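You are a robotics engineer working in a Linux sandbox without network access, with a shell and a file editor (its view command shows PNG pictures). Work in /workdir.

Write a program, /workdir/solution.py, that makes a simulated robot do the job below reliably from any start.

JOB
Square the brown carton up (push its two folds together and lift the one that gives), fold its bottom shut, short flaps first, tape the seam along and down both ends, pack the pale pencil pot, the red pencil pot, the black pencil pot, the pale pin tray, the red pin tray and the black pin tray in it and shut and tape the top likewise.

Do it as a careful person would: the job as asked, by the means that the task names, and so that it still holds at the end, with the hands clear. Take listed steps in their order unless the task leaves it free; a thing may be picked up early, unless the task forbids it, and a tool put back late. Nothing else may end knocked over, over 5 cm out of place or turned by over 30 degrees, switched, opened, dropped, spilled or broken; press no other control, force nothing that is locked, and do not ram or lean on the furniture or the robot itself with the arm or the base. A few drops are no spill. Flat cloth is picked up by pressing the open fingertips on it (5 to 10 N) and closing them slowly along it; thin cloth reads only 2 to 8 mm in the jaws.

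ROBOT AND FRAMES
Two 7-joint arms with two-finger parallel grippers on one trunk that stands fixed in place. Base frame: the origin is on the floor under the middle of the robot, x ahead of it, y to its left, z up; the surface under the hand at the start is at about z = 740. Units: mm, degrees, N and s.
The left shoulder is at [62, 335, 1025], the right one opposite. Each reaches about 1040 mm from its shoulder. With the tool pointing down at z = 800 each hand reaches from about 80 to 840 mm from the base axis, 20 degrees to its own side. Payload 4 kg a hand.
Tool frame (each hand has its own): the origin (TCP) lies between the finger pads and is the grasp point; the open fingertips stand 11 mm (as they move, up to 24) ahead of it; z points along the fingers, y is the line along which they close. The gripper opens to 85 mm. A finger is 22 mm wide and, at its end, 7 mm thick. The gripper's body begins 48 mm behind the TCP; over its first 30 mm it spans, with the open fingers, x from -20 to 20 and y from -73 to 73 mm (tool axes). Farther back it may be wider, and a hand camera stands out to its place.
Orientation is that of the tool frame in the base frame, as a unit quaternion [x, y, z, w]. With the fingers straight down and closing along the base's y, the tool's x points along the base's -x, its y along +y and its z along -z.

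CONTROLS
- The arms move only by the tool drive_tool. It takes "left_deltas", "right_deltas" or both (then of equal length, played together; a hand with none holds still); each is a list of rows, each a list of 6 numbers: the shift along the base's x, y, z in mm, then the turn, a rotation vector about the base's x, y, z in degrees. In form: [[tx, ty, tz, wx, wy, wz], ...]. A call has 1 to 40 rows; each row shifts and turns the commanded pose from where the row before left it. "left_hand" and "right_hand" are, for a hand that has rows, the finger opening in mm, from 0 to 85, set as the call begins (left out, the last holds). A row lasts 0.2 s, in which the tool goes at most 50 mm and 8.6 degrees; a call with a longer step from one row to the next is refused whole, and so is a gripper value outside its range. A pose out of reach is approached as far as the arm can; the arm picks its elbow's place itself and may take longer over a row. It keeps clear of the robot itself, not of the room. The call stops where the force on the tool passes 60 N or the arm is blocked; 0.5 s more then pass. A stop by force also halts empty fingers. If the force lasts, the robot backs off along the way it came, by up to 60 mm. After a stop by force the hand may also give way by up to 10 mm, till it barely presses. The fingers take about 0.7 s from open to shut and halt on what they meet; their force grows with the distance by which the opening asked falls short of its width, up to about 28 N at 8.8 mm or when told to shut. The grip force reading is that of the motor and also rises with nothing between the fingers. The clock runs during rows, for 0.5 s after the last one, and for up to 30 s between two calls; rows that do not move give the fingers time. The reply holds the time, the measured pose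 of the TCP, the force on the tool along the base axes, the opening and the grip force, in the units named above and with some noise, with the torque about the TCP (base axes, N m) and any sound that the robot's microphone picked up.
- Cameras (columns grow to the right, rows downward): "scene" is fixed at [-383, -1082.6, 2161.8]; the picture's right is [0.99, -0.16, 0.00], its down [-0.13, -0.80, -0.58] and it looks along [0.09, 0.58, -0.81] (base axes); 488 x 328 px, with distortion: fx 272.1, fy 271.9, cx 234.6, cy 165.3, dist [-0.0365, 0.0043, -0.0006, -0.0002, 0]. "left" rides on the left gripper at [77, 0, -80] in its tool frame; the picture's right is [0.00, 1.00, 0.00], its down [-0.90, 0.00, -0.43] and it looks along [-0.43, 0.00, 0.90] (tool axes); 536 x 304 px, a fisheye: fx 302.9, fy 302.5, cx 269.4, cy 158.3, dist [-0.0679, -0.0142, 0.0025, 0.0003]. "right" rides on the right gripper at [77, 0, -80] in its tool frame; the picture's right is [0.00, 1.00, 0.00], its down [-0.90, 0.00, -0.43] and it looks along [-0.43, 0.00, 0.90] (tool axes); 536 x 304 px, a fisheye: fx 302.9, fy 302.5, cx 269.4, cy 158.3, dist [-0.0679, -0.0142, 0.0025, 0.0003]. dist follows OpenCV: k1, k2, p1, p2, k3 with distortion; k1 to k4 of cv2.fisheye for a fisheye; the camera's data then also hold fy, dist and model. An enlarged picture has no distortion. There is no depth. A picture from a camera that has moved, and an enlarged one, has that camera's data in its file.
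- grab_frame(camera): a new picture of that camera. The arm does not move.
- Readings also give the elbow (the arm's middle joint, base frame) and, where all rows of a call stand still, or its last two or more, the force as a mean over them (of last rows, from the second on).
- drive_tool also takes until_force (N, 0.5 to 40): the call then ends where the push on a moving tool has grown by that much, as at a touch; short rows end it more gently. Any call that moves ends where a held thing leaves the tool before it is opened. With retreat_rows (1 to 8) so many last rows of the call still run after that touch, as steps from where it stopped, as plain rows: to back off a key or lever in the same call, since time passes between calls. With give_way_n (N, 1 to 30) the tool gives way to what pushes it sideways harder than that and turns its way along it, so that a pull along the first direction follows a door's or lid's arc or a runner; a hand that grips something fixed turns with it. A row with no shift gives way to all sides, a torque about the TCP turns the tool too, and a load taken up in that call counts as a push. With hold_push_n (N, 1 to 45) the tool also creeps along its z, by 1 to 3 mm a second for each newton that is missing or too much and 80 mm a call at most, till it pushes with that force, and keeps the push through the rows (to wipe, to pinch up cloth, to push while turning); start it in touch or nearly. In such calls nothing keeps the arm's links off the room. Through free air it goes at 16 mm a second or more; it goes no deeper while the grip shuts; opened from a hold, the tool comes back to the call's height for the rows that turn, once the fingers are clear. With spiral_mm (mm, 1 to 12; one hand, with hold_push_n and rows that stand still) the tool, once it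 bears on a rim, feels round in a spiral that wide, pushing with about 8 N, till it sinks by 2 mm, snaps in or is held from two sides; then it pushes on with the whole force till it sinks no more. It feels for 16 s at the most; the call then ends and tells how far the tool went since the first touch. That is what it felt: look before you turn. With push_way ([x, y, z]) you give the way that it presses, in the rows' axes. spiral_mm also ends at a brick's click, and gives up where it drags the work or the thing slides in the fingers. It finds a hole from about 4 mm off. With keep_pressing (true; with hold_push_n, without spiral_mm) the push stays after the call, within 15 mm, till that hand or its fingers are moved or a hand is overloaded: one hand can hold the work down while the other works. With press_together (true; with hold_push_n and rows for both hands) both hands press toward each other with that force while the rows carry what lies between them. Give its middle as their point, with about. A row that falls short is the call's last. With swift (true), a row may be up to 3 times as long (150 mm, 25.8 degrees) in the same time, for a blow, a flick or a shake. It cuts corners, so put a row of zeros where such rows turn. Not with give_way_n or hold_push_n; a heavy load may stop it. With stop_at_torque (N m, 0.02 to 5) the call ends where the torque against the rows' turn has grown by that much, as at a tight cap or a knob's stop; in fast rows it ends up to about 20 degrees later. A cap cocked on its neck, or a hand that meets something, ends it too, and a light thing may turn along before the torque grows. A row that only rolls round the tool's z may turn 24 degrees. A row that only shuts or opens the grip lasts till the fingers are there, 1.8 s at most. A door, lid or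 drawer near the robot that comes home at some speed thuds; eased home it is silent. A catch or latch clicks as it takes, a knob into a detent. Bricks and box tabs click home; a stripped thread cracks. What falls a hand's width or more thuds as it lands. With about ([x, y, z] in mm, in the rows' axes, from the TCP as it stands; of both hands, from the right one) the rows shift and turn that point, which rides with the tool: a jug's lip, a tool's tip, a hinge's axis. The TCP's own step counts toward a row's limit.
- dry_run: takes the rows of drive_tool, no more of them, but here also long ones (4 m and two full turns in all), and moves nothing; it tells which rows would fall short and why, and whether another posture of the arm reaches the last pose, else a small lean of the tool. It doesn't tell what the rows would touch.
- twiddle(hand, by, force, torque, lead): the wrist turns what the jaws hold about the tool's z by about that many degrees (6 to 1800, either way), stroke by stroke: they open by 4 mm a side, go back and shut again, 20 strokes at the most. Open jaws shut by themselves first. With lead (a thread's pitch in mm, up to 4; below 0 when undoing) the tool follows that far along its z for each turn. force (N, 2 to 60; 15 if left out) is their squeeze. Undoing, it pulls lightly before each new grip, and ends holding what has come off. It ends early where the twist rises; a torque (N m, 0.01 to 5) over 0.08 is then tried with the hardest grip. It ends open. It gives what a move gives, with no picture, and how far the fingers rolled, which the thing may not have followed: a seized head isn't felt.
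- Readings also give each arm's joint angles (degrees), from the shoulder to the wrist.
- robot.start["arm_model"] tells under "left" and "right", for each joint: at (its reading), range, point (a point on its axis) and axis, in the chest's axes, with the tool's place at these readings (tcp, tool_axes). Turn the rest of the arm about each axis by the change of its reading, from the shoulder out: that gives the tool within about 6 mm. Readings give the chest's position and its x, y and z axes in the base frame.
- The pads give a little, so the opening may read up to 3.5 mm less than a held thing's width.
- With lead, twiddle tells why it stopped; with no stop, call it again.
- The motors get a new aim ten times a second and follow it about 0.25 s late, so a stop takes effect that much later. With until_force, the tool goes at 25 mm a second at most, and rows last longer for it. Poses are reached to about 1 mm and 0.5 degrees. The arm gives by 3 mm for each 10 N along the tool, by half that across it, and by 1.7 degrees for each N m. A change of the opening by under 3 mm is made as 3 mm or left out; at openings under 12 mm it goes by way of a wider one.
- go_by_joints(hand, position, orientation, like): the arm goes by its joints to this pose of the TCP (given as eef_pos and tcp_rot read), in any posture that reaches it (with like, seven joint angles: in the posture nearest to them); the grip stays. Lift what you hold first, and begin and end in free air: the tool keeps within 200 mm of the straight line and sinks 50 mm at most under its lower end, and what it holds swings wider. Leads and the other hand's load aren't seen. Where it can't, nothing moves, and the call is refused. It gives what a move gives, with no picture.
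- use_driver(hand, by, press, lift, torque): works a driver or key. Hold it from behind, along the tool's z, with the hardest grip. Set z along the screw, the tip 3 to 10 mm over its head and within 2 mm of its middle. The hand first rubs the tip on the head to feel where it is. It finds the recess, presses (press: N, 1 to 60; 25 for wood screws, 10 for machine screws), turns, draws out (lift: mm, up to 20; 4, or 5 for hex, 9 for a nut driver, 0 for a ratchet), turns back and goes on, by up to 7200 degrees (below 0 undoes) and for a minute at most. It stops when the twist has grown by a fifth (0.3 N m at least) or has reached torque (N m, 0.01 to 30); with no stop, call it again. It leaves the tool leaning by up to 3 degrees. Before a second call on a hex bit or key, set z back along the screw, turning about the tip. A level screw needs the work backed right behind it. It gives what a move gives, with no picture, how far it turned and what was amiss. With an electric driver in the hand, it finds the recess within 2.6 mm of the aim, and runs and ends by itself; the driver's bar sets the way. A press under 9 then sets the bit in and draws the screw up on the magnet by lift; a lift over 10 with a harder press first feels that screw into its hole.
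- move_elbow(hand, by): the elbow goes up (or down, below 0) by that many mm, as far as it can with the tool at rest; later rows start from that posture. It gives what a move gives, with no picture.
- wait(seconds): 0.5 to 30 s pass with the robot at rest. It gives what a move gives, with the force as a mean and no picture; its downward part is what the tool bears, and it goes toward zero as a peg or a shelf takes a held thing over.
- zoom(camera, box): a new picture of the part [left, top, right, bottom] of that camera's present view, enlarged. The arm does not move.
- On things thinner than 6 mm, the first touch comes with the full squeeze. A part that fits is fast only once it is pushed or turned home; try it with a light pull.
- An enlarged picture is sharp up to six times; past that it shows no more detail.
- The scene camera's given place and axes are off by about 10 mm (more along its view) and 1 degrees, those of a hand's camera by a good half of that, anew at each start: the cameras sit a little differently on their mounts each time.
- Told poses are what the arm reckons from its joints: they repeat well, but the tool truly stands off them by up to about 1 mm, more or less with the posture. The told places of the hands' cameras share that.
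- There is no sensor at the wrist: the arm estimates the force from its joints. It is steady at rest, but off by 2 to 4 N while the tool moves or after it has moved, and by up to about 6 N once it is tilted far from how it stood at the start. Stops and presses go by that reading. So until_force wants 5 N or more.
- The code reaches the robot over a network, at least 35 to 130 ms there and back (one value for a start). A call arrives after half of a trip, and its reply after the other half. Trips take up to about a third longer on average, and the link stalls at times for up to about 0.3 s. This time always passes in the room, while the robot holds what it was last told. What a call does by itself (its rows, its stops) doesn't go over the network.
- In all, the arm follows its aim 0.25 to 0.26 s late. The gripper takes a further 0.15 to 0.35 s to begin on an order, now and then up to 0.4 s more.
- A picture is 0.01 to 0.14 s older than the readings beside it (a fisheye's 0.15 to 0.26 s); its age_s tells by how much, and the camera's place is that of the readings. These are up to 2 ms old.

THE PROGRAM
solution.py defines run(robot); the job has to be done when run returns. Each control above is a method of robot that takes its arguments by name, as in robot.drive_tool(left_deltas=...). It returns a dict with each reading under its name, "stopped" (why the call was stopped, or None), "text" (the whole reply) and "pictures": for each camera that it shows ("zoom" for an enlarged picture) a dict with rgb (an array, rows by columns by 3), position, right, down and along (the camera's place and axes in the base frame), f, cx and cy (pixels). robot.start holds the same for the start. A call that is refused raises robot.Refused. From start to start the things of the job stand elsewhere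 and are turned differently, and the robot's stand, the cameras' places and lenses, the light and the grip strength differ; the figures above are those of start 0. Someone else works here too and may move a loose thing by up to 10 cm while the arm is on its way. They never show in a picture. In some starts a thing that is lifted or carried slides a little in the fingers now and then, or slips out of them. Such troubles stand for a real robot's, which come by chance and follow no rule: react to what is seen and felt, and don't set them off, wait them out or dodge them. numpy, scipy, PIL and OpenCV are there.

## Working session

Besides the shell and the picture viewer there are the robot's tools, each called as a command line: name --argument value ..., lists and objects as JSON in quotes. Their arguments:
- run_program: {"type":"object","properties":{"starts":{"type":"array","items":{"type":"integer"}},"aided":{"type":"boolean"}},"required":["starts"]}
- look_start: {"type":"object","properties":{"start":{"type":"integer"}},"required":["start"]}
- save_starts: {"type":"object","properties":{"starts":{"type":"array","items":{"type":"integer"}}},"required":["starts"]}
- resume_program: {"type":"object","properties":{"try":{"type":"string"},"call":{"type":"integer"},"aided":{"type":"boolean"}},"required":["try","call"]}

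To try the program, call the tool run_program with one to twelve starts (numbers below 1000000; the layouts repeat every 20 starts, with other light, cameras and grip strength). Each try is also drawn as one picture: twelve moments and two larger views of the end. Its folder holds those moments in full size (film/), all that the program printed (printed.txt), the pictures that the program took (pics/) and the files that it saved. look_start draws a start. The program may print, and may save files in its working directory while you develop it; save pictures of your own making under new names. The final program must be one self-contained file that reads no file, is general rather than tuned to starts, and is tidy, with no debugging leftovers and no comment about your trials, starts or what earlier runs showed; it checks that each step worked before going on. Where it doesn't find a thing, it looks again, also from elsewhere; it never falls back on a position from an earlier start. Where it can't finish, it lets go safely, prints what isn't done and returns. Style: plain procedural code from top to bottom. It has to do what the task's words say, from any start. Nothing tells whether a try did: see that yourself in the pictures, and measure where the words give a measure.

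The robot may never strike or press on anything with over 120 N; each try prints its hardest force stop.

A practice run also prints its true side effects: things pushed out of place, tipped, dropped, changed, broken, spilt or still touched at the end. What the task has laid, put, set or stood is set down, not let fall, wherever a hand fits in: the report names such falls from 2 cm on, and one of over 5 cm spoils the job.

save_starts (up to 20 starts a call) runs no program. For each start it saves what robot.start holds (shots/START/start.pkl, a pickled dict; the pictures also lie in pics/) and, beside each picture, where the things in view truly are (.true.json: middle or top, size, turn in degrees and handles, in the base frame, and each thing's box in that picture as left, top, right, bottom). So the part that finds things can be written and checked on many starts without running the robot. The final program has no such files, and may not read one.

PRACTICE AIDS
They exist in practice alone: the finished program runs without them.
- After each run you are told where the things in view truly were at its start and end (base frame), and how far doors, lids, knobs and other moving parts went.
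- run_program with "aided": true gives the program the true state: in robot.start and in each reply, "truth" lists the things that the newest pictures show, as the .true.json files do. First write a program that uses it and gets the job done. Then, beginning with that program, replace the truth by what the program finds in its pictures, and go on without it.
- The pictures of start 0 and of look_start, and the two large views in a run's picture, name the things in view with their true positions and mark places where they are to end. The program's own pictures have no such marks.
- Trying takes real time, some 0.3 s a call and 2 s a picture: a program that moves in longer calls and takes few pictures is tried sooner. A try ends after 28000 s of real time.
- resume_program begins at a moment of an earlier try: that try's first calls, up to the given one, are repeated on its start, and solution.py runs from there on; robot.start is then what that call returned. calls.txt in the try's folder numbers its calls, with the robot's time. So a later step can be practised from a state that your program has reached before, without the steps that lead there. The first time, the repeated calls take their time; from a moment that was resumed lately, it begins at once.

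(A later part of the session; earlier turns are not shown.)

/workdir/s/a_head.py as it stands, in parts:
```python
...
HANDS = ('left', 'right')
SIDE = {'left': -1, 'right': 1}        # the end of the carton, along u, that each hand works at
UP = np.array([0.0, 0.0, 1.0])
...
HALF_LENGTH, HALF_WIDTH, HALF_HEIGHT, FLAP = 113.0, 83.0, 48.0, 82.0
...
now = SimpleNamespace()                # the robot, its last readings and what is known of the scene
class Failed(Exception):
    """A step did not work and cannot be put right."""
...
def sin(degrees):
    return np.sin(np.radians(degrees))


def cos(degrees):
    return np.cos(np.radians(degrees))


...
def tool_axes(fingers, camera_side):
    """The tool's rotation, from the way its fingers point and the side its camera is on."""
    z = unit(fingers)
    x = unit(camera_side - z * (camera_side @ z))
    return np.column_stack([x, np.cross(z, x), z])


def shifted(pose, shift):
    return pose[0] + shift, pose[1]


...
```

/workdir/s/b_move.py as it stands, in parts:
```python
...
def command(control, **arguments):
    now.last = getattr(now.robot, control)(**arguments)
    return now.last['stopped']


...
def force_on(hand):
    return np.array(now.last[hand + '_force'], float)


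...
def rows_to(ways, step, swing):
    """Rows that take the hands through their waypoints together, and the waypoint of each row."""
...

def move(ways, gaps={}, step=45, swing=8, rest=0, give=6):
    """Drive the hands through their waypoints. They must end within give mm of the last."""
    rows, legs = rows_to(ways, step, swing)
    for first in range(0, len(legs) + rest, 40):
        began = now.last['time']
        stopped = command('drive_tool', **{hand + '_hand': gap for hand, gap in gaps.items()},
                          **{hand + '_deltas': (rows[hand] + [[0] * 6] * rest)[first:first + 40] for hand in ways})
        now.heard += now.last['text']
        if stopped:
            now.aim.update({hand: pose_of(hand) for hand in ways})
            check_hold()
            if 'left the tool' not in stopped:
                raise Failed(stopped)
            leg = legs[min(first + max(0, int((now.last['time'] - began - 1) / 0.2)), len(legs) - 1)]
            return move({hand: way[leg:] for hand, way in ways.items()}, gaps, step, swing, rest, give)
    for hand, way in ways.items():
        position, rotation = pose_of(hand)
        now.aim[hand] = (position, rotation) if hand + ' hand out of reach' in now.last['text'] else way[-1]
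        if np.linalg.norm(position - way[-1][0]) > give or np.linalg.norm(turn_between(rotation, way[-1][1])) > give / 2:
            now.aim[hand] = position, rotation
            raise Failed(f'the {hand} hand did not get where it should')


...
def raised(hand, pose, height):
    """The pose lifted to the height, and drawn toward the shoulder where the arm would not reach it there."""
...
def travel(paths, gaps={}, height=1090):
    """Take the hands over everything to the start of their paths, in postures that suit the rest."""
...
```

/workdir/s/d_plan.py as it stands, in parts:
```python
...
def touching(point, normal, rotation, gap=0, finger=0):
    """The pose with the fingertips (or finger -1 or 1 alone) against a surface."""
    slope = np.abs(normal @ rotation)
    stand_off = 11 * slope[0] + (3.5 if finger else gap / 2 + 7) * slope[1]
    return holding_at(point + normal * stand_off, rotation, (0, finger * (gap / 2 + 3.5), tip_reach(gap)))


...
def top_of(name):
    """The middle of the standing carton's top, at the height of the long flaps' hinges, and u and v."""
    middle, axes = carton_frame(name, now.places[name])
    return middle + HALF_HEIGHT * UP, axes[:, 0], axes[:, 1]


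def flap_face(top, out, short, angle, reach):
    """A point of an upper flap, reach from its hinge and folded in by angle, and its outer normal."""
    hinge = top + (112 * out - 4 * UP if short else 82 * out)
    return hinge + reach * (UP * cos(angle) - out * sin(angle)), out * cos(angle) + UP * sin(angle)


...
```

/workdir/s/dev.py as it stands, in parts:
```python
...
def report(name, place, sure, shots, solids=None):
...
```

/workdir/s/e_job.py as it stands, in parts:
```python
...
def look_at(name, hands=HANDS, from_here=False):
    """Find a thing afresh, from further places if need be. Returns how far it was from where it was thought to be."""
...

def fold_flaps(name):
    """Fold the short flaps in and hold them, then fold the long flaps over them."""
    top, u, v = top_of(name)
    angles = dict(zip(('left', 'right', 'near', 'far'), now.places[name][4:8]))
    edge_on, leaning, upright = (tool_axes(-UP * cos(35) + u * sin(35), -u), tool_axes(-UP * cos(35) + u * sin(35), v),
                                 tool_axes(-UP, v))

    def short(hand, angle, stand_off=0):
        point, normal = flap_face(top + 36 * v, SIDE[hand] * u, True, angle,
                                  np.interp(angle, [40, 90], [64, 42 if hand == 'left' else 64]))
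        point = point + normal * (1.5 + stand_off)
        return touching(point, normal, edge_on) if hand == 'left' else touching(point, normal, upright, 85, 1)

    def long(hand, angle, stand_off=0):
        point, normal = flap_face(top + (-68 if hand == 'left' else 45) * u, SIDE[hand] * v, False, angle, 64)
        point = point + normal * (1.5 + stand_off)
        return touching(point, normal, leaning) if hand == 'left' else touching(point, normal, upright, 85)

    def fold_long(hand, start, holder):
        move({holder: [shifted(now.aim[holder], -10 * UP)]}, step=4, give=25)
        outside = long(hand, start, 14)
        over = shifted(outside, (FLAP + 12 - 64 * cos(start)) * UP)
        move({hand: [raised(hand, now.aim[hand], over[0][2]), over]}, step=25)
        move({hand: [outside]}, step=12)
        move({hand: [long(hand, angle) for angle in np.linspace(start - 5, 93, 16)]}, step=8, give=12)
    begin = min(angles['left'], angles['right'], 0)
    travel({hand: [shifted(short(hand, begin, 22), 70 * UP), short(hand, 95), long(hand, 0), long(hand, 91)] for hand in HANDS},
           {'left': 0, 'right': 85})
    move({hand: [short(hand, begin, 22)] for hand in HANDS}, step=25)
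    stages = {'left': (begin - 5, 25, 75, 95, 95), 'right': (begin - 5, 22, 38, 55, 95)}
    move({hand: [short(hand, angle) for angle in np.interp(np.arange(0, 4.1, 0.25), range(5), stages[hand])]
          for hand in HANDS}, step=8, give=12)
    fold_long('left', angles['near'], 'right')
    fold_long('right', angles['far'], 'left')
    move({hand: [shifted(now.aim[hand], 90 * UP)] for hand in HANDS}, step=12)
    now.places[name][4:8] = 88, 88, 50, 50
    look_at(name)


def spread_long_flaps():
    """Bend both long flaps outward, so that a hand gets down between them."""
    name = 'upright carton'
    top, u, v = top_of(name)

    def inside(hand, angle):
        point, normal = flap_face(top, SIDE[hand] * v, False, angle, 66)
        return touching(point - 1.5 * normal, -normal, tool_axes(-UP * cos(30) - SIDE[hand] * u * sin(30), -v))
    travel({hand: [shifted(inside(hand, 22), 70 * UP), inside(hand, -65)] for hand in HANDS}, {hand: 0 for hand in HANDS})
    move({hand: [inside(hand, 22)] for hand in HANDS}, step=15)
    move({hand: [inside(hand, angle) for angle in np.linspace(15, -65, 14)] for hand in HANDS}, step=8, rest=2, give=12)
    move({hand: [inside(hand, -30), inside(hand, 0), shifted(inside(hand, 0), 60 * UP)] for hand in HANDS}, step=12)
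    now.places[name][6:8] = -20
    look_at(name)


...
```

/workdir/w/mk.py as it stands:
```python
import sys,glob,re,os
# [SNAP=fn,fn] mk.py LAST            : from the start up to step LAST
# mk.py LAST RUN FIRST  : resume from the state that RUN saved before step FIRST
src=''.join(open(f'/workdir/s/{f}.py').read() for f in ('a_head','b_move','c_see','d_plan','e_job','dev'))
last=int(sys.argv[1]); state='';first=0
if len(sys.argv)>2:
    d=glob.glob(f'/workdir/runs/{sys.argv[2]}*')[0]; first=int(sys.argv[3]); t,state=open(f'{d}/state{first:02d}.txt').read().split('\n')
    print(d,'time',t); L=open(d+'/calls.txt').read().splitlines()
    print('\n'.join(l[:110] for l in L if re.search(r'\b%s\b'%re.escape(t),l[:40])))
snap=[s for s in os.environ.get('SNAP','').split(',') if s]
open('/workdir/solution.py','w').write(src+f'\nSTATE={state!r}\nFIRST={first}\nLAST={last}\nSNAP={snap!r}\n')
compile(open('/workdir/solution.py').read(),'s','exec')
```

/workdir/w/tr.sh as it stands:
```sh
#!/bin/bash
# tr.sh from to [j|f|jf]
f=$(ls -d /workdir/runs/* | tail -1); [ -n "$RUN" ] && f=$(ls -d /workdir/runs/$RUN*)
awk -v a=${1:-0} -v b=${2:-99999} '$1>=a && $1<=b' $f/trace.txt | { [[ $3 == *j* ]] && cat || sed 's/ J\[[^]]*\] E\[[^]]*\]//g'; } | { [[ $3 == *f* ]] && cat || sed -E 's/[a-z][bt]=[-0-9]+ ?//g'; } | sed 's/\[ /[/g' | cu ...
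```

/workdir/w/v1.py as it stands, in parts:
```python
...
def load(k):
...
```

```bash
cd /workdir; python3 - <<'E'
p='s/e_job.py'; s=open(p).read()
a=s.index("def fold_flaps(name):"); b=s.index("def spread_long_flaps")
s=s[:a]+'''def fold_flaps(name):
    """Fold the short flaps in and hold them, then fold the long flaps over them."""
    top, u, v = top_of(name)
    angles = dict(zip(('left', 'right', 'near', 'far'), now.places[name][4:8]))

    def leaning(angle, camera_side):
        return tool_axes(-UP * cos(angle) + u * sin(angle), camera_side)

    def short(hand, angle, stand_off=0, lean=-22):
        point, normal = flap_face(top + 26 * v, SIDE[hand] * u, True, angle,
                                  np.interp(angle, [55, 90], [64, 42 if hand == 'left' else 66]))
        point = point + normal * (1.5 + stand_off)
        if hand == 'left':
            return touching(point, normal, leaning(35, -u))
        return touching(point, normal, leaning(lean, v), 85, 1)

    def long(hand, angle, press=0):
        """A push on its face would shove the light carton along, so a long flap is taken down by its edge."""
        out = SIDE[hand] * v
        point, _ = flap_face(top + (-68 if hand == 'left' else 45) * u, out, False, angle,
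                             FLAP - np.interp(angle, [10, 35, 70], [7, 2.5, 0]))
        point = point + (1.5 * abs(sin(angle)) - press) * UP + np.interp(angle, [0, 60, 90], [2, 3, 18]) * out
        return touching(point, UP, leaning(35, v)) if hand == 'left' else touching(point, UP, leaning(0, v), 85)

    def fold_long(hand, start):
        over = shifted(long(hand, start), 28 * UP)
        move({hand: [raised(hand, now.aim[hand], over[0][2]), over]}, step=25)
        move({hand: [long(hand, start)]}, step=5, give=12)
        move({hand: [long(hand, angle) for angle in np.linspace(start, 90, 18)] + [long(hand, 90, 7)]},
             step=8, rest=3, give=15, limit=28)
        report('fold', None, 0, [])
        if force_on(hand)[2] < 8:
            raise Failed('a long flap has not come down')
    begin = min(angles['left'], angles['right'], 0)
    travel({hand: [shifted(short(hand, begin, 22), 70 * UP), short(hand, 95, lean=0), long(hand, 0), long(hand, 90)]
            for hand in HANDS}, {'left': 0, 'right': 85})
    move({hand: [short(hand, begin, 22)] for hand in HANDS}, step=25)
    move({hand: [short(hand, angle) for angle in np.linspace(begin - 5, 95, 16)] + [short(hand, 95, lean=0)]
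          for hand in HANDS}, step=8, swing=4, give=12)
    fold_long('left', angles['near'])
    fold_long('right', angles['far'])
    move({hand: [shifted(now.aim[hand], 90 * UP)] for hand in HANDS}, step=12)
    now.places[name][4:8] = 88, 88, 50, 50
    look_at(name)


'''+s[b:]
open(p,'w').write(s)
p='s/b_move.py'; s=open(p).read()
s=s.replace('''def move(ways, gaps={}, step=45, swing=8, rest=0, give=6):
    """Drive the hands through their waypoints. They must end within give mm of the last."""
    rows, legs = rows_to(ways, step, swing)
''','''def move(ways, gaps={}, step=45, swing=8, rest=0, give=6, limit=None):
    """Drive the hands through their waypoints. They must end within give mm of the last,
    and meet no more than limit newtons."""
    rows, legs = rows_to(ways, step, swing)
    options = {hand + '_hand': gap for hand, gap in gaps.items()} | ({'until_force': limit} if limit else {})
''')
s=s.replace("command('drive_tool', **{hand + '_hand': gap for hand, gap in gaps.items()},","command('drive_tool', **options,")
s=s.replace("gaps, step, swing, rest, give)","gaps, step, swing, rest, give, limit)")
open(p,'w').write(s)
E
SNAP=fold_flaps,fold_long python3 w/mk.py 18 055_start1 4
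```

```text
/workdir/runs/055_start1 time 168.2
55 168.2 s drive_tool
```

resume_program --try "055_start1" --call 55 --aided true

```text
start 1: the program ran to its end; ended at 491 s after 135 calls; force stops 0; side effects: none; picture: runs/058_start1/film.png
truly, at the start (base frame, mm): brown carton middle [588.0, -225.0, 742.0], turned -105.0 degrees; pale pencil pot middle [438.0, 32.0, 775.0], turned 101.0 degrees; brown carton inside top [547.0, -214.0, 823.0], turned -105.0 degrees; red pencil pot middle [495.0, 208.0, 775.0], turned -172.0 degrees; black pencil pot middle [534.0, 116.0, 775.0], turned -140.0 degrees; pale pin tray middle [388.0, -104.0, 757.0], turned -43.0 degrees; red pin tray middle [405.0, 199.0, 757.0], turned -129.0 degrees; black pin tray middle [572.0, 11.0, 757.0], turned -171.0 degrees; brown carton front bottom flap middle [502.0, -202.0, 742.0], turned to 0.0 degrees (shut 90.0, open 0.0); brown carton left bottom flap middle [513.0, -174.0, 748.0], turned to 0.0 degrees (shut 90.0, open 0.0); brown carton back bottom flap middle [461.0, -356.0, 751.0], turned to 0.0 degrees (shut 90.0, open 0.0); brown carton left wall middle [595.0, -195.0, 748.0], turned to 2.0 degrees (shut 90.0, open 0.0); brown carton back wall middle [547.0, -379.0, 751.0], turned to 178.0 degrees (shut 90.0, open 0.0); brown carton left top flap middle [678.0, -217.0, 748.0], turned to 0.0 degrees (shut 90.0, open 0.0); brown carton front top flap middle [674.0, -247.0, 742.0], turned to 0.0 degrees (shut 90.0, open 0.0); brown carton back top flap middle [633.0, -402.0, 751.0], turned to 0.0 degrees (shut 90.0, open 0.0)
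truly, at the end (base frame, mm): brown carton middle [507.0, -378.0, 790.0], turned -90.0 degrees; pale pencil pot middle [438.0, 32.0, 775.0], turned 101.0 degrees; brown carton inside top [425.0, -378.0, 748.0], turned -90.0 degrees; red pencil pot middle [495.0, 208.0, 775.0], turned -172.0 degrees; black pencil pot middle [534.0, 116.0, 775.0], turned -140.0 degrees; pale pin tray middle [388.0, -104.0, 757.0], turned -43.0 degrees; red pin tray middle [405.0, 199.0, 757.0], turned -129.0 degrees; black pin tray middle [572.0, 11.0, 757.0], turned -171.0 degrees; brown carton left top flap middle [426.0, -268.0, 875.0], turned to 0.0 degrees (shut 90.0, open 0.0); brown carton back top flap middle [324.0, -380.0, 874.0], turned to -28.9 degrees (shut 90.0, open 0.0); brown carton left wall middle [426.0, -268.0, 790.0], turned to 88.9 degrees (shut 90.0, open 0.0); brown carton front top flap middle [527.0, -379.0, 873.0], turned to -29.8 degrees (shut 90.0, open 0.0); brown carton back wall middle [343.0, -381.0, 790.0], turned to 91.1 degrees (shut 90.0, open 0.0); brown carton left bottom flap middle [426.0, -308.0, 745.0], turned to 89.7 degrees (shut 90.0, open 0.0); brown carton right top flap middle [425.0, -491.0, 875.0], turned to -0.0 degrees (shut 90.0, open 0.0); brown carton back bottom flap middle [384.0, -381.0, 742.0], turned to 90.0 degrees (shut 90.0, open 0.0)
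truly, parts that move: brown carton front bottom flap turns from 90 (shut) to 0 (open) degrees: 0 at the start, 0 to 90.4 on the way, 90 at the end; brown carton left bottom flap turns from 90 (shut) to 0 (open) degrees: 0 at the start, 0 to 94.1 on the way, 89.7 at the end; brown carton back bottom flap turns from 90 (shut) to 0 (open) degrees: 0 at the start, -4.1 to 90.3 on the way, 90 at the end; brown carton left wall turns from 90 (shut) to 0 (open) degrees: 2 at the start, 2 to 89.4 on the way, 88.9 at the end; brown carton back wall turns from 90 (shut) to 0 (open) degrees: 178 at the start, 90.6 to 178 on the way, 91.1 at the end; brown carton left top flap turns from 90 (shut) to 0 (open) degrees: 0 at the start, 0 to 0 on the way, 0 at the end; brown carton front top flap turns from 90 (shut) to 0 (open) degrees: 0 at the start, -62.3 to 2.7 on the way, -29.8 at the end; brown carton back top flap turns from 90 (shut) to 0 (open) degrees: 0 at the start, -60.5 to 1.2 on the way, -28.9 at the end
<lambda>:1237 > pack:1199 > come_near:923 > travel:306 > move:255 Failed('stopped in row 11 (left hand): the arm was blocked (hand on the other arm); the commanded pose is now the measured one') ['right hand out of reach, approached as far as the arm can: row 10 (row 10: the arm would meet the other arm; short by 4.0 mm and 1.0 degrees)']
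```

```bash
cd /workdir; w/tr.sh 183 9999 f | sed -E 's/[a-z]t=[-0-9]+ ?//g' | cut -c1-190; cut -c1-200 runs/058_start1/log.txt
```

```text
184.6 fold_flaps:34 L[423 -177 1068] F[1 -1 0] g0 R[468 -433 1074] F[0 -2 0] g85 |rb=-0 lb=0 bb=0 fb=0 lw=89 [342 -353 869] y-80 t90
186.0 fold_flaps:36 L[422 -177 997] F[0 0 2] g0 R[468 -432 1004] F[0 -1 0] g85 |rb=-0 lb=0 bb=0 fb=0 lw=89 [342 -353 869] y-80 t90
193.3 fold_flaps:37 L[436 -252 939] F[-1 -2 3] g0 R[450 -334 922] F[4 -1 4] g86 |lb=93 bb=-4 rb=94 fb=0 lw=89 [343 -348 869] y-80 t90
197.4 fold_long:2 L[327 -273 1044] F[1 0 3] g0 |bb=-1 rb=94 lb=94 fb=0 lw=89 [342 -347 869] y-80 t90
199.4 fold_long:3 L[327 -273 1020] F[0 1 8] g0 |bb=-1 rb=94 lb=94 fb=0 lw=89 [342 -347 869] y-80 t90
206.1 fold_long:4 L[395 -261 940] F[3 1 9] g0 |lb=94 bb=-1 fb=90 rb=94 lw=89 [340 -348 869] y-80 t90
208.4 fold_long:2 R[513 -368 1030] F[0 2 0] g85 |lb=90 fb=90 bb=-1 rb=90 lw=89 [340 -348 869] y-80 t90
210.3 fold_long:3 R[513 -368 1008] F[1 0 10] g86 |lb=90 bb=-2 fb=90 rb=90 lw=89 [340 -348 869] y-80 t90
216.9 fold_long:4 R[450 -379 929] F[-2 -1 15] g86 |lb=90 rb=90 bb=90 fb=90 lw=89 [345 -347 869] y-80 t90
219.2 fold_flaps:41 L[392 -261 1026] F[-1 -1 -1] g0 R[450 -379 1011] F[1 0 -1] g85 |bb=46 rb=88 fb=52 lb=88 lw=89 [339 -347 869] y-82 t90
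220.3 shoot_from:2 L[392 -261 1090] F[-1 0 0] g0 R[451 -380 1090] F[2 0 -1] g85 |bb=46 fb=52 lb=88 rb=88 lw=89 [339 -347 869] y-82 t90
222.4 shoot_from:2 L[333 -192 1106] F[1 -2 2] g85 R[390 -508 1106] F[2 -2 -2] g85 |lb=88 rb=88 fb=52 bb=46 lw=89 [339 -347 869] y-82 t90
223.4 shoot_from:5 L[333 -192 1106] F[1 -2 2] g85 R[390 -508 1106] F[2 -2 -2] g85 |lb=88 rb=88 fb=52 bb=46 lw=89 [339 -347 869] y-82 t90
225.0 come_near:4 R[390 -508 1106] F[2 -2 -2] g85 |lb=88 rb=88 fb=52 bb=46 lw=89 [339 -347 869] y-82 t90
228.4 come_near:4 R[464 -768 852] F[2 -2 -2] g45 |lb=88 fb=52 bb=46 rb=88 lw=89 [339 -347 869] y-82 t90
231.5 grip_gun:7 R[516 -732 772] F[1 -3 1] g45 |lb=88 fb=52 bb=46 rb=88 lw=89 [339 -347 869] y-82 t90
234.1 grip_gun:8 R[516 -732 772] F[2 -1 1] g22 |lb=88 fb=52 bb=46 rb=88 lw=89 [339 -347 869] y-82 t90
236.4 tape_seam:20 R[516 -732 830] F[2 -1 -8] g22 |lb=88 fb=52 bb=46 rb=88 lw=89 [339 -347 869] y-82 t90 [545 -690 828] y35 t1
239.0 tape_seam:21 R[516 -732 1199] F[2 -1 -6] g22 |lb=88 fb=52 bb=46 rb=88 lw=89 [339 -347 869] y-82 t90 [545 -690 1197] y35 t1
243.3 change_posture:3 R[503 -705 1259] F[1 -3 -8] g22 |lb=88 fb=52 bb=46 rb=88 lw=89 [339 -347 869] y-82 t90 [504 -654 1266] y81 t62
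248.5 tape_seam:21 R[462 -624 1118] F[2 -2 -4] g22 |lb=88 fb=52 bb=46 rb=88 lw=89 [339 -347 869] y-82 t90 [464 -619 1067] y101 t89
249.6 tape_seam:26 L[333 -192 1106] F[2 -2 1] g85 |lb=88 fb=52 bb=46 rb=88 lw=89 [339 -347 869] y-82 t90 [464 -619 1067] y101 t89
253.2 tape_seam:26 L[411 -270 1024] F[0 0 2] g85 |lb=88 fb=52 bb=46 rb=88 lw=89 [339 -347 869] y-82 t90 [464 -619 1067] y101 t89
257.1 tape_seam:27 L[412 -272 932] F[-1 1 21] g88 |lb=90 fb=90 bb=90 rb=90 lw=89 [339 -347 869] y-82 t90 [463 -619 1067] y101 t89
258.6 tape_seam:28 R[454 -611 1010] F[1 0 -7] g22 |lb=90 fb=90 bb=90 rb=90 lw=89 [339 -347 869] y-82 t90 [455 -600 960] y98 t90
261.2 tape_seam:29 R[448 -583 1010] F[4 -12 -6] g22 |lb=90 fb=90 bb=90 rb=90 lw=89 [340 -347 869] y-82 t90 [450 -574 960] y97 t90
269.8 tape_seam:30 R[432 -470 1079] F[2 -3 0] g22 |lb=90 fb=90 bb=90 rb=90 lw=89 [340 -347 869] y-82 t90 [434 -461 1029] y99 t90 heard: rip, rip, rip, rip, rip, rip
271.0 tape_seam:30 R[430 -456 1079] F[2 -3 -1] g22 |lb=90 fb=90 bb=90 rb=90 lw=89 [340 -347 869] y-82 t90 [432 -447 1029] y99 t90 heard: rip
272.8 tape_seam:31 L[411 -270 950] F[1 0 1] g85 |lb=90 fb=90 bb=90 rb=90 lw=89 [340 -347 869] y-82 t90 [432 -447 1029] y99 t90 STOP stopped in row 4 (left hand): the held thing left the tool
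274.0 tape_seam:31 L[411 -270 974] F[0 -1 0] g85 |lb=90 fb=90 bb=90 rb=90 lw=89 [340 -347 869] y-82 t90 [432 -447 1029] y99 t90
277.4 tape_seam:32 L[481 -250 950] F[0 0 2] g0 |lb=90 bb=90 fb=90 rb=90 lw=89 [340 -347 869] y-82 t90 [432 -447 1029] y99 t90
279.4 tape_seam:33 L[482 -250 940] F[-3 5 19] g0 |lb=90 bb=90 fb=90 rb=90 lw=89 [342 -346 869] y-82 t90 [432 -447 1029] y99 t90
282.4 tape_seam:34 R[393 -211 1079] F[0 0 -3] g22 |lb=90 bb=90 fb=90 rb=90 lw=89 [342 -346 869] y-82 t90 [403 -258 1061] y-81 t90
283.3 tape_seam:35 R[393 -211 1080] F[0 1 -2] g22 |lb=90 bb=90 fb=90 rb=90 lw=89 [342 -346 869] y-82 t90 [403 -258 1061] y-81 t90
289.6 tape_seam:37 R[375 -94 1062] F[2 -2 5] g22 |lb=90 bb=90 fb=90 rb=90 lw=89 [342 -346 869] y-82 t90 [386 -143 1050] y-81 t90 heard: rip, rip, rip
290.9 tape_seam:38 R[375 -94 1062] F[2 -1 4] g22 |lb=90 bb=90 fb=90 rb=90 lw=89 [342 -346 869] y-82 t90 [386 -142 1050] y-81 t90
294.1 tape_seam:39 R[371 -64 1032] F[1 3 -7] g22 |lb=90 bb=90 fb=90 rb=90 lw=89 [342 -347 869] y-82 t90 [382 -114 1024] y-81 t89
297.1 tape_seam:40 R[370 -64 980] F[2 3 -6] g22 |lb=90 bb=90 fb=90 rb=90 lw=89 [342 -347 869] y-82 t90 [381 -114 972] y-81 t89
300.3 tape_seam:42 R[356 28 999] F[1 -1 -8] g22 |lb=90 bb=90 fb=90 rb=90 lw=89 [342 -347 869] y-82 t90 [367 -21 992] y-81 t89 heard: snap
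302.1 tape_seam:44 L[480 -250 982] F[1 -2 0] g0 |lb=90 bb=90 fb=90 rb=90 lw=89 [341 -347 869] y-82 t90 [367 -21 992] y-81 t89
303.9 tape_seam:45 L[480 -100 1143] F[0 -1 2] g0 |lb=90 bb=90 fb=90 rb=90 lw=89 [341 -347 869] y-82 t90 [367 -21 992] y-81 t89
306.7 tape_seam:46 R[402 -271 1203] F[0 1 -7] g22 |lb=90 fb=90 bb=90 rb=90 lw=89 [341 -347 869] y-82 t90 [411 -308 1169] y-81 t90
307.5 put_gun_down:2 R[401 -271 1203] F[0 0 -8] g22 |lb=90 fb=90 bb=90 rb=90 lw=89 [341 -347 869] y-82 t90 [410 -308 1169] y-81 t90
312.0 change_posture:3 R[458 -503 1242] F[2 0 -5] g22 |lb=90 bb=90 rb=90 fb=90 lw=89 [341 -347 869] y-82 t90 [439 -469 1208] y96 t38
315.4 change_posture:3 R[514 -734 1200] F[1 -2 -7] g22 |lb=90 bb=90 fb=90 rb=90 lw=89 [341 -347 869] y-82 t90 [544 -693 1197] y34 t1
317.8 put_gun_down:2 R[515 -734 887] F[1 -2 -6] g22 |lb=90 bb=90 rb=90 fb=90 lw=89 [341 -347 869] y-82 t90 [544 -692 884] y34 t0
319.6 put_gun_down:5 R[514 -734 792] F[1 -1 -5] g22 |lb=90 bb=90 fb=90 lw=89 [341 -347 869] y-82 t90 [544 -693 787] y34 t2
321.4 put_gun_down:6 R[515 -734 776] F[2 -2 -5] g22 |lb=90 bb=90 fb=90 lw=89 [341 -347 869] y-82 t90 [544 -693 771] y34 t1
323.8 release_gun:2 R[515 -734 776] F[0 -1 -3] g45 |lb=90 bb=90 fb=90 lw=89 [341 -347 869] y-82 t90
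325.2 release_gun:3 R[514 -734 846] F[2 -2 -2] g45 |lb=90 bb=90 fb=90 rb=90 lw=89 [341 -347 869] y-82 t90
327.4 shoot_from:2 L[480 -100 1142] F[0 0 1] g0 R[514 -734 1091] F[2 -2 -1] g45 |lb=90 bb=90 fb=90 rb=90 lw=89 [341 -347 869] y-82 t90
330.1 shoot_from:2 L[334 -186 1106] F[2 0 0] g85 R[382 -504 1106] F[1 -2 -2] g85 |rb=90 lb=90 fb=90 bb=90 lw=89 [341 -347 869] y-82 t90
331.1 shoot_from:5 L[334 -186 1106] F[2 -1 1] g85 R[382 -504 1106] F[1 -2 -2] g85 |rb=90 lb=90 fb=90 bb=90 lw=89 [341 -347 869] y-82 t90
348.2 carry:11 L[334 -186 1106] F[2 0 1] g85 R[382 -504 1106] F[1 -2 -2] g85 |rb=90 lb=90 fb=90 bb=90 lw=89 [341 -347 869] y-82 t90
359.0 change_posture:3 L[378 -188 1090] F[0 -3 2] g85 |lb=90 rb=90 fb=90 bb=90 lw=89 [341 -347 869] y-82 t90
370.5 change_posture:3 R[424 -491 1090] F[1 -2 -2] g85 |lb=90 rb=90 fb=90 bb=90 lw=89 [341 -347 869] y-82 t90
371.9 carry:11 L[376 -188 1004] F[0 -2 3] g85 R[425 -490 1006] F[2 -3 -2] g85 |lb=90 rb=90 fb=90 bb=90 lw=89 [341 -347 869] y-82 t90
373.5 carry:13 L[376 -188 874] F[1 -2 3] g85 R[424 -491 876] F[1 -2 -1] g85 |rb=90 lb=90 fb=90 bb=90 lw=89 [341 -347 869] y-82 t90
375.3 carry:13 L[380 -215 873] F[-1 10 3] g86 R[421 -466 875] F[3 -12 -4] g86 |rb=90 lb=90 fb=90 bb=90 lw=89 [341 -349 869] y-82 t90
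383.5 carry:13 L[463 -254 860] F[2 10 2] g86 R[461 -506 860] F[0 -11 -2] g86 |rb=90 lb=90 fb=90 bb=90 lw=89 [461 -379 919] y-91 t179
384.9 carry:13 L[464 -255 848] F[1 9 6] g87 R[461 -507 845] F[-1 -11 -1] g86 |rb=90 lb=90 fb=90 bb=90 lw=89 [460 -381 906] y-91 t180
386.1 carry:13 L[460 -245 846] F[-1 -2 0] g85 R[463 -515 845] F[1 -1 -1] g85 |rb=90 lb=90 fb=90 bb=90 lw=89 [457 -379 905] y-90 t180 STOP stopped in row 3 (right hand): the held thing left t
387.5 carry:13 L[461 -227 846] F[0 -1 1] g85 R[462 -533 844] F[1 -1 0] g85 |rb=90 lb=90 fb=90 bb=90 lw=89 [457 -379 905] y-90 t180
389.5 shoot_from:2 L[460 -226 1090] F[-2 0 1] g85 R[463 -533 1090] F[1 -2 -2] g85 |fb=90 lb=90 rb=90 bb=90 lw=89 [457 -379 905] y-90 t180
393.0 change_posture:3 R[390 -541 1107] F[1 -1 -3] g85 |fb=90 lb=90 rb=90 bb=90 lw=89 [457 -379 905] y-90 t180
396.4 shoot_from:2 L[391 -219 1106] F[2 -1 2] g85 R[392 -541 1106] F[1 -2 -2] g85 |fb=90 lb=90 rb=90 bb=90 lw=89 [457 -379 905] y-90 t180
397.4 shoot_from:5 L[391 -219 1106] F[2 -2 1] g85 R[392 -541 1106] F[1 -2 -2] g85 |fb=90 lb=90 rb=90 bb=90 lw=89 [457 -379 905] y-90 t180
399.6 carry:11 L[391 -219 1106] F[2 -2 1] g85 R[392 -541 1106] F[1 -2 -2] g85 |fb=90 lb=90 rb=90 bb=90 lw=89 [457 -379 905] y-90 t180
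409.2 change_posture:3 L[462 -226 1090] F[0 -3 1] g85 |fb=90 lb=90 rb=90 bb=90 lw=89 [457 -379 905] y-90 t180
414.7 carry:11 L[462 -226 976] F[0 -2 3] g85 R[464 -533 977] F[1 -2 -1] g85 |lb=90 rb=90 fb=90 bb=90 lw=89 [457 -379 905] y-90 t180
416.3 carry:13 L[463 -227 846] F[1 -2 2] g85 R[464 -534 847] F[0 -2 -2] g85 |rb=90 lb=90 fb=90 bb=90 lw=89 [457 -379 905] y-90 t180
418.1 carry:13 L[466 -252 846] F[-1 11 3] g86 R[463 -508 847] F[2 -13 -3] g86 |rb=90 lb=90 fb=90 bb=90 lw=89 [458 -379 905] y-91 t180
426.7 carry:13 L[446 -252 851] F[1 10 2] g86 R[445 -508 852] F[0 -14 0] g86 |rb=90 lb=90 fb=90 bb=90 lw=89 [506 -380 858] y-91 t90
427.9 carry:13 L[446 -253 800] F[2 10 3] g86 R[446 -508 801] F[1 -13 -1] g86 |rb=90 lb=90 fb=90 bb=90 lw=89 [506 -380 807] y-91 t90
429.3 carry:13 L[446 -252 786] F[1 11 4] g86 R[445 -508 786] F[2 -13 0] g86 |rb=90 lb=90 fb=90 bb=90 lw=89 [506 -380 792] y-91 t90
431.1 carry:13 L[443 -226 788] F[0 -2 2] g85 R[446 -533 785] F[1 0 0] g85 |lb=90 rb=90 fb=90 bb=90 lw=89 [505 -379 790] y-91 t90
433.4 shoot_from:2 L[443 -226 1090] F[-1 -1 1] g85 R[446 -534 1090] F[2 -2 -2] g85 |lb=90 rb=90 lw=89 [505 -379 790] y-91 t90
436.9 change_posture:3 R[356 -541 1106] F[2 -1 -3] g85 |lb=90 rb=90 lw=89 [505 -379 790] y-91 t90
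440.4 shoot_from:2 L[356 -218 1106] F[0 -1 0] g85 R[356 -541 1106] F[2 -2 -2] g85 |rb=90 lb=90 lw=89 [505 -379 790] y-91 t90
441.4 shoot_from:5 L[356 -218 1106] F[0 -1 0] g85 R[356 -541 1106] F[2 -2 -2] g85 |rb=90 lb=90 lw=89 [505 -379 790] y-91 t90
442.9 spread_long_flaps:8 L[356 -218 1106] F[0 -1 0] g85 R[356 -541 1106] F[2 -2 -2] g85 |rb=90 lw=89 [505 -379 790] y-91 t90
451.1 change_posture:3 R[470 -392 1090] F[1 -2 -1] g85 |fb=90 lw=89 [505 -379 790] y-91 t90
457.2 spread_long_flaps:8 L[379 -365 984] F[0 -1 2] g0 R[469 -392 985] F[1 0 0] g0 |bb=90 lw=89 [505 -379 790] y-91 t90
458.8 spread_long_flaps:9 L[379 -366 915] F[0 -1 2] g0 R[470 -392 914] F[2 -2 0] g0 |fb=90 lw=89 [505 -379 790] y-91 t90
463.0 spread_long_flaps:10 L[290 -365 898] F[6 0 5] g0 R[561 -393 896] F[-2 -1 3] g0 |fb=90 bb=90 lw=89 [507 -379 790] y-90 t90
466.2 spread_long_flaps:11 L[354 -365 984] F[0 0 0] g0 R[494 -392 984] F[2 -1 -1] g0 |fb=90 lw=89 [507 -378 790] y-90 t90
467.4 shoot_from:2 L[354 -365 1090] F[0 0 2] g0 R[494 -392 1090] F[1 -1 0] g0 |fb=90 lw=89 [507 -378 790] y-90 t90
478.3 change_posture:3 L[362 -218 1107] F[0 -2 1] g0 |fb=90 lw=89 [507 -378 790] y-90 t90
483.9 shoot_from:2 L[362 -218 1106] F[0 -2 1] g85 R[359 -540 1106] F[2 -1 -2] g85 |rb=90 lw=89 [507 -378 790] y-90 t90
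484.9 shoot_from:5 L[362 -218 1106] F[0 -2 1] g85 R[359 -540 1106] F[2 -1 -2] g85 |rb=90 lw=89 [507 -378 790] y-90 t90
487.4 come_near:4 R[359 -540 1106] F[2 -1 -2] g85 |rb=90 lw=89 [507 -378 790] y-90 t90
491.1 come_near:4 R[397 -202 1041] F[3 -2 -2] g24 |lb=90 bb=90 lw=89 [507 -378 790] y-90 t90 STOP stopped in row 11 (left hand): the arm was blocked (hand on
4 fold its bottom shut t 168.2
  206 fold  0.00 F [3.  1.1 9. ] [-0.5 -2.4  4.1]
  217 fold  0.00 F [ 3.1 -0.3  7.7] [-1.9 -0.7 15.3]
  223 inverted carton [ 421 -335  -81    1   88   88   50   53    1    0    3    1] 0.96 err [0.2 1.3 0. ] lb=88 rb=88 fb=52 bb=46 rt=-0 lw=89
5 tape its bottom t 223.4
  228 tape gun [ 547.9 -689.1   35.1] 0.92 err [2.9 0.9 1.1]
  248 grip [-1.8 -0.1  6.2  0.2  1.  -0.4] 1.00 true centre [-3.4 -0.4  5. ] handle [-3.8  0.3  5.5]
  271 roll  1.00 F [-0.3  1.6 20.1] [ 1.6 -3.3 -0.9]
  283 grip [-1.3 -0.3  0.8 -0.2  0.5 -0.9] 1.00 true centre [-4.5 -1.   6.1] handle [-5.4  1.3  6.4]
  290 roll  1.00 F [-2.1  3.8 18. ] [ 1.8 -2.5  4.9]
  294 roll  0.00 F [-2.2  3.6 18.1] [ 0.9  2.8 -6.7]
  297 roll  0.00 F [-1.9  3.3 18.1] [ 2.   2.9 -6.1]
  300 snap  1.00 F [-1.7  3.2 18.1] [ 1.1 -1.1 -8.4]
  318 grip [-0.8  0.1 -1.2 -0.3  0.7  0.6] 1.00 true centre [-6.1  0.3  4.3] handle [-6.7  0.7  5.7]
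  325 tape gun [ 545.8 -693.9   35.6] 0.96 err [1.8 0.1 0.6]
  331 inverted carton [ 423 -336  -81    1   90   90   85   85    0    0    3    0] 0.96 err [ 0.8 -0.   0. ] rb=90 lb=90 fb=90 bb=90 rt=-0 lw=89
6 stand it upright t 331.1
  397 lying carton [ 460 -380  -90   -1    0    0    0   -4   90   90   90   90] 0.96 err [ 2.   0.9 -0.5] fb=90 lb=90 rb=90 bb=90 ft=0 lt=0 rt=-0 lw=89
  441 upright carton [ 425 -379  -91   -1    0    1    1    2   90   90   90   90] 0.94 err [1.7 0.1 0. ] rb=90 rt=-0 lt=0 bt=1 ft=0 lw=89
7 open its top t 441.4
  485 upright carton [ 426 -380  -90   -1    1    2  -29  -26   90   90   90   90] 0.95 err [ 0.7 -0.1  0. ] rb=90 lt=0 rt=-0 bt=-29 ft=-30 lw=89
8 pack the pale pencil pot t 484.9
```

```bash
cd /workdir; ls runs/058_start1/ | tr '\n' ' '; python3 - <<'E'
import pickle,cv2,numpy as np,glob
d='/workdir/runs/058_start1/'
ims=[]
for f in sorted(glob.glob(d+'v*.pkl')):
    name,place,shots,*_=pickle.load(open(f,'rb'))
    if name in('inverted carton','lying carton') : ims.append(np.hstack([s[1]['rgb'] for s in shots]))
cv2.imwrite('w/m.png',cv2.resize(np.vstack(ims[1:3]),None,fx=1.3,fy=1.3)[:,:,::-1])
E
```

```text
calls.txt film film.png log.txt pics printed.txt solution.py state05.txt state06.txt state07.txt state08.txt trace.txt v001.pkl v001_inverted_carton.png v002.pkl v002_tape_gun.png v003.pkl v003_grip.png v004.pkl v004_grip.png v005.pkl v005_grip.png v006.pkl v006_tape_gun.png v007.pkl v007_inverted_carton.png v008.pkl v008_lying_carton.png v009.pkl v009_upright_carton.png v010.pkl v010_upright_carton.png z0169.1.png z0184.6.png z0186.0.png z0193.3.png z0197.4.png z0199.4.png z0206.1.png z0208.4.png z0210.3.png z0216.9.png z0219.2.png 
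```

View /workdir/w/m.png

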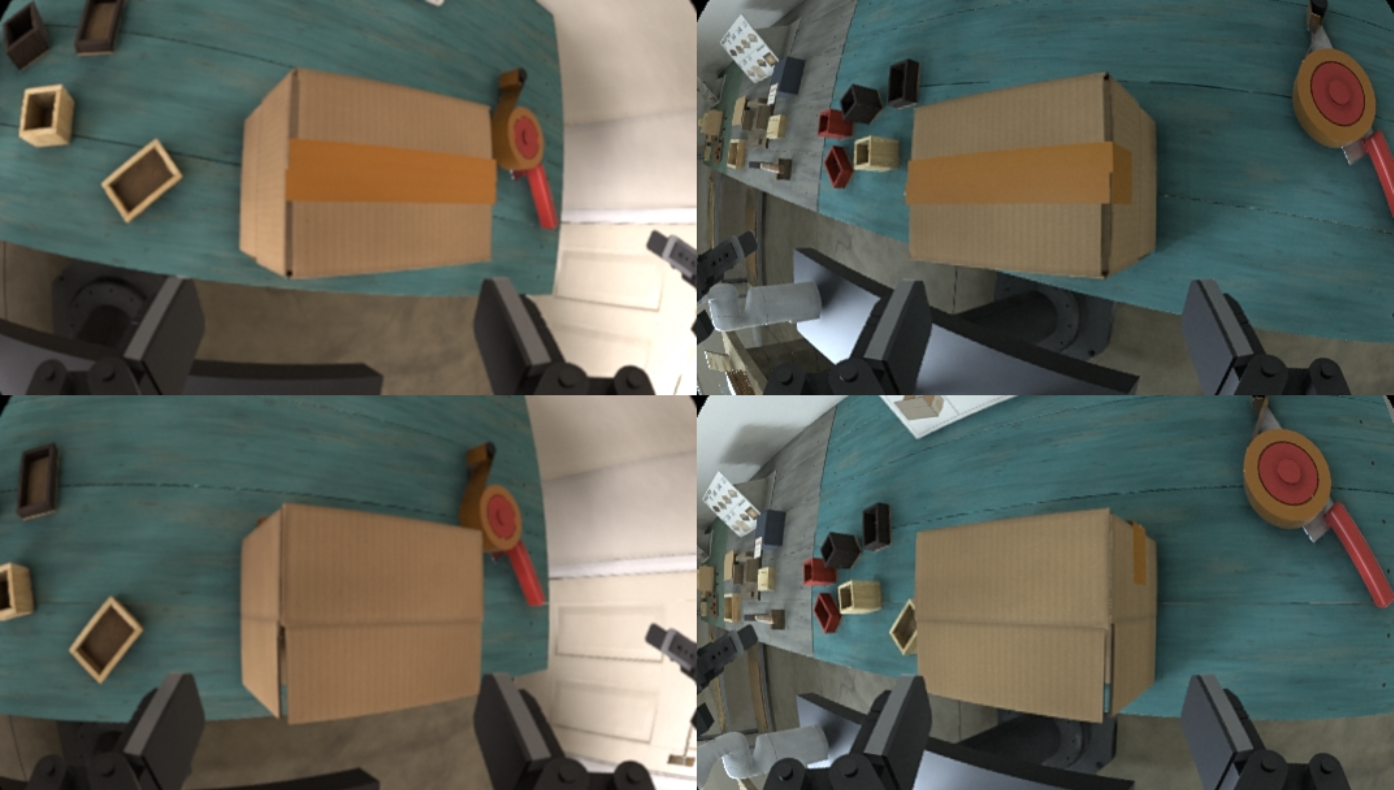

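```bash
cd /workdir; ls w | tr '\n' ' '; echo; ls runs | head -60 | tr '\n' ' '; echo; ls runs/055_start1/pics | head -30 | tr '\n' ' '; cat runs/055_start1/pics/$(ls runs/055_start1/pics | grep json | sed -n 5p) | head -c 600
```

```text
box.py c1.py c2.py c3.py cal0.pkl cal1.pkl cal10.pkl cal13.pkl cal16.pkl cal18.pkl cal2.pkl cal3.pkl cal4.pkl cal5.pkl cal6.pkl cal7.pkl cal8.pkl cal9.pkl e1.py e10.py e11.py e12.py e13.py e14.py e15.py e16.py e17.py e18.py e19.py e2.py e3.py e4.py e5.py e6.py e7.py e8.py e9.py film.py gun.py k1.py k2.py kin.py lay.pkl lay.py lib0.py lib1.py m.png m2.png mk.py mm.py mont.py o1.txt o2.txt p1.py pr.sh t1.py t2.py t3.py t4.py tr.sh v1.py v2.py vis.py z.py 
002_start3 003_start3 004_start3 005_start3 006_start3 007_start3 008_start3 009_start3 010_start3 011_start3 012_start3 013_start3 014_start3 015_start3 016_start0 016_start1 016_start2 016_start3 016_start4 016_start5 016_start6 016_start7 016_start8 016_start9 017_start3 018_start3 019_start3 020_start3 021_start3 022_start3 023_start3 024_start3 025_start3 026_start3 027_start3 028_start3 029_start3 030_start3 031_start3 032_start3 033_start3 034_start0 034_start1 034_start2 034_start3 034_start4 034_start5 034_start6 034_start7 034_start8 034_start9 035_start10 035_start13 035_start16 035_start18 036_start3 037_start3 038_start3 039_start3 040_start3 
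000_left.json 000_left.png 000_right.json 000_right.png 000_scene.json 000_scene.png 006_left.json 006_left.png 007_right.json 007_right.png 010_left.json 010_left.png 011_right.json 011_right.png 014_left.json 014_left.png 015_right.json 015_right.png 017_left.json 017_left.png 018_right.json 018_right.png 022_right.json 022_right.png 030_right.json 030_right.png 035_left.json 035_left.png 036_right.json 036_right.png {"position": [421.2, -320.3, 1170.9], "right": [0.9189, -0.3398, 0.2004], "down": [-0.3732, -0.9134, 0.1625], "along": [0.1279, -0.2241, -0.9662], "f": 302.9, "cx": 269.4, "cy": 158.3, "fy": 302.5, "dist": [-0.0679, -0.0142, 0.0025, 0.0003], "model": "fisheye", "age_s": 0.241}
```

```bash
cd /workdir; cat w/t4.py | head -40; ls runs/034_start1; python3 - <<'E'
import cv2,numpy as np
ims=[cv2.imread(f'/workdir/runs/055_start1/pics/{n}.png')[170:304,100:440] for n in ('010_left','011_right')]
cv2.imwrite('/workdir/w/m.png',cv2.resize(np.vstack(ims),None,fx=3,fy=3,interpolation=cv2.INTER_CUBIC))
E
```

```text
exec(open('w/lib1.py').read()); exec(open('w/kin.py').read()); exec(open('w/gun.py').read()); exec(open('w/box.py').read())
d=pickle.load(open('shots/3/start.pkl','rb')); load_arms(d)
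def chain(h,Q):
    p,R,pts,ax=fk(h,Q); W=p-310*R[:,:,2]; sh=np.tile([60,332 if h=='left' else -332,1025.],(len(Q),1))
    K=[sh-[0,0,250],sh,pts[:,3],W,p-100*R[:,:,2]]
    return np.concatenate([a[:,None]+(b-a)[:,None]*np.linspace(0,1,9)[None,:,None] for a,b in zip(K,K[1:])],1)
for top in (836,917):
  for T0 in ((360,-220),(360,-300),(420,-180),(420,-240),(420,-300),(420,-380),(480,-180),(480,-240),(480,-320),(540,-260)):
   out=[]
   for yaw in (-95,-85,-75,-65,-55):
    u=np.array([cosd(yaw),sind(yaw),0]); v=np.cross(UP,u); T=np.array([*T0,top])
    path=[hand_for_gun(gun_at(T+a*u+z*UP,-u,f),gun_grip(52)) for a,z,f in ((140,-55,122),(125,13,120),(0,13,118),(0,13,70),(-110,13,38),(-135,0,34),(-125,-55,34),(-200,-55,34))]
    Q=postures("right",*path[0])
    if not len(Q): out.append("   no right  |"); continue
    c,tr=path_cost('right',Q,path); k=np.argmin(c); A=chain('right',tr[-7:,k]).reshape(-1,3)
    R=frame_zx(-(UP+v*0.55-u*0.9),v); pl=touch_pose(T-60*u+62*v,UP,R,0)
    Ql=postures('left',*pl)
    if not len(Ql): out.append('c%2.0f    --    |'%min(c[k],99)); continue
    B=chain('left',Ql); D=np.linalg.norm(B[:,:,None]-A,axis=3).min((1,2)); cl=strain('left',Ql,np.zeros(len(Ql)),fk('left',Ql)[2])
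    j=np.argmin(cl); out.append('c%2.0f l%2.0f d%3d |'%(min(c[k],99),cl[j],D[j]))
   print(top,T0,' '.join(out))
calls.txt
film
film.png
left_0.pkl
left_0.png
left_1.pkl
left_1.png
left_2.pkl
left_2.png
left_3.pkl
left_3.png
pics
printed.txt
right_0.pkl
right_0.png
right_1.pkl
right_1.png
right_2.pkl
right_2.png
right_3.pkl
right_3.png
solution.py
start.pkl
```

View /workdir/w/m.png

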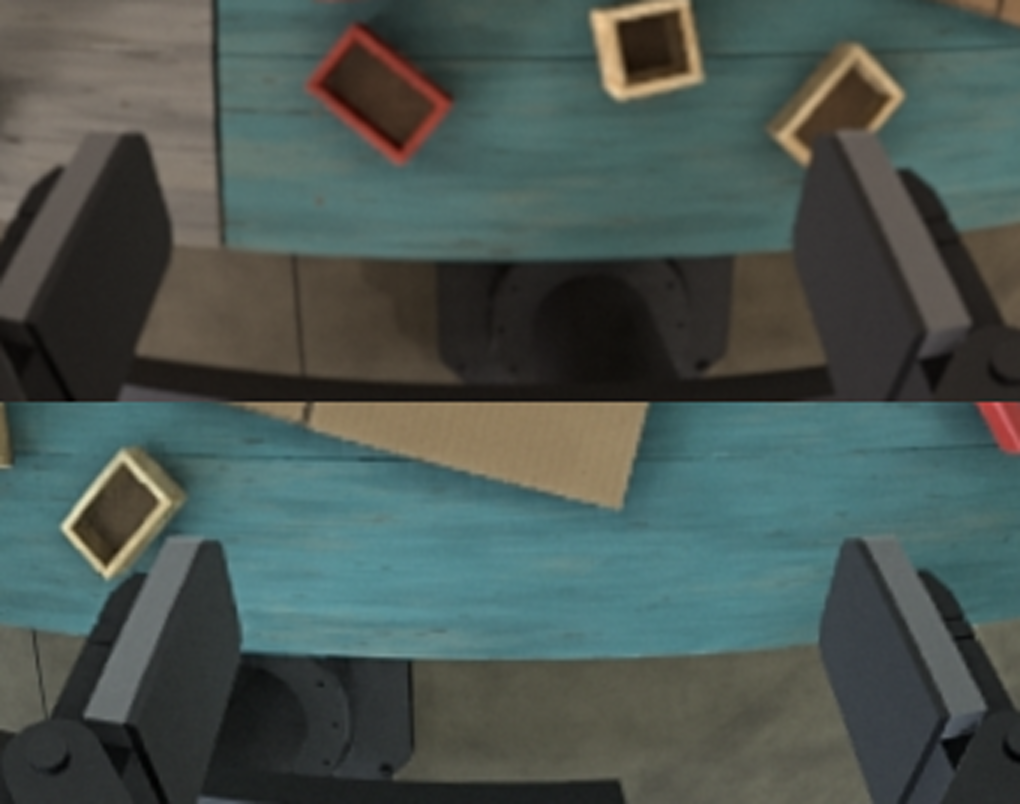

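```bash
cd /workdir; grep -l "034" w/*.py | tr '\n' ' '; python3 - <<'E'
import pickle
d=pickle.load(open('/workdir/runs/034_start1/left_0.pkl','rb')); print(type(d), [type(x) for x in d] if not isinstance(d,dict) else list(d.keys()))
E
cat w/v2.py | head -30 | cut -c1-220
```

```text
w/c1.py w/c3.py <class 'tuple'> [<class 'dict'>, <class 'dict'>]
exec(open('/workdir/w/v1.py').read().split("if __name__")[0])
def gun(p,d):
    s=[drum(37.5,8.5,d[0],(d[1],d[2])), block((d[3],-23),(d[4]-11,d[4]+11),(29-d[5],29+d[5])), drum(d[6],d[7],d[8],(d[9],d[10]))]
    return [x@turn(UP,p[2]).T+[*p[:2],TABLE] for x in s]
def flat(p,d):
    s=[block((-d[0],d[0]),(-46,46),(0,d[1])), block((-d[2],d[2]),(-d[3],d[3]),(0,d[1]))]
    return [x@turn(UP,p[2]).T+[*p[:2],TABLE] for x in s]
for k in (1,3,5,7,10,16):
    shots,tr=load(k); now.mount,now.places=pickle.load(open(f'/workdir/w/cal{k}.pkl','rb'))
    g=now.places['tape gun']
    v,a=fit(lambda x:gun(x[:3],x[3:]),np.r_[g,54,5,53,-153,-17,14,141.5,-50.5,12,4,54],np.r_[5,5,0.3,[3]*11],shots,(4,3,3))
    print(k,'gun',v[:3]-tr['tape gun'],v[3:],round(a,2),end=' ')
    v,a=fit(lambda x:flat(x[:3],x[3:]),np.r_[now.places['flat carton'],190,9,187,129],np.r_[5,5,2,[4]*4],shots,(4,3,3))
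    print('flat',v[:3]-tr['flat carton'],v[3:],round(a,2))
cv2.imwrite('/workdir/w/m.png',np.vstack([np.hstack([draw(shots[i+j],[shape(n,p) for n,p in now.places.items()],1.5) for j in (0,1)]) for i in (2,6)]))
```

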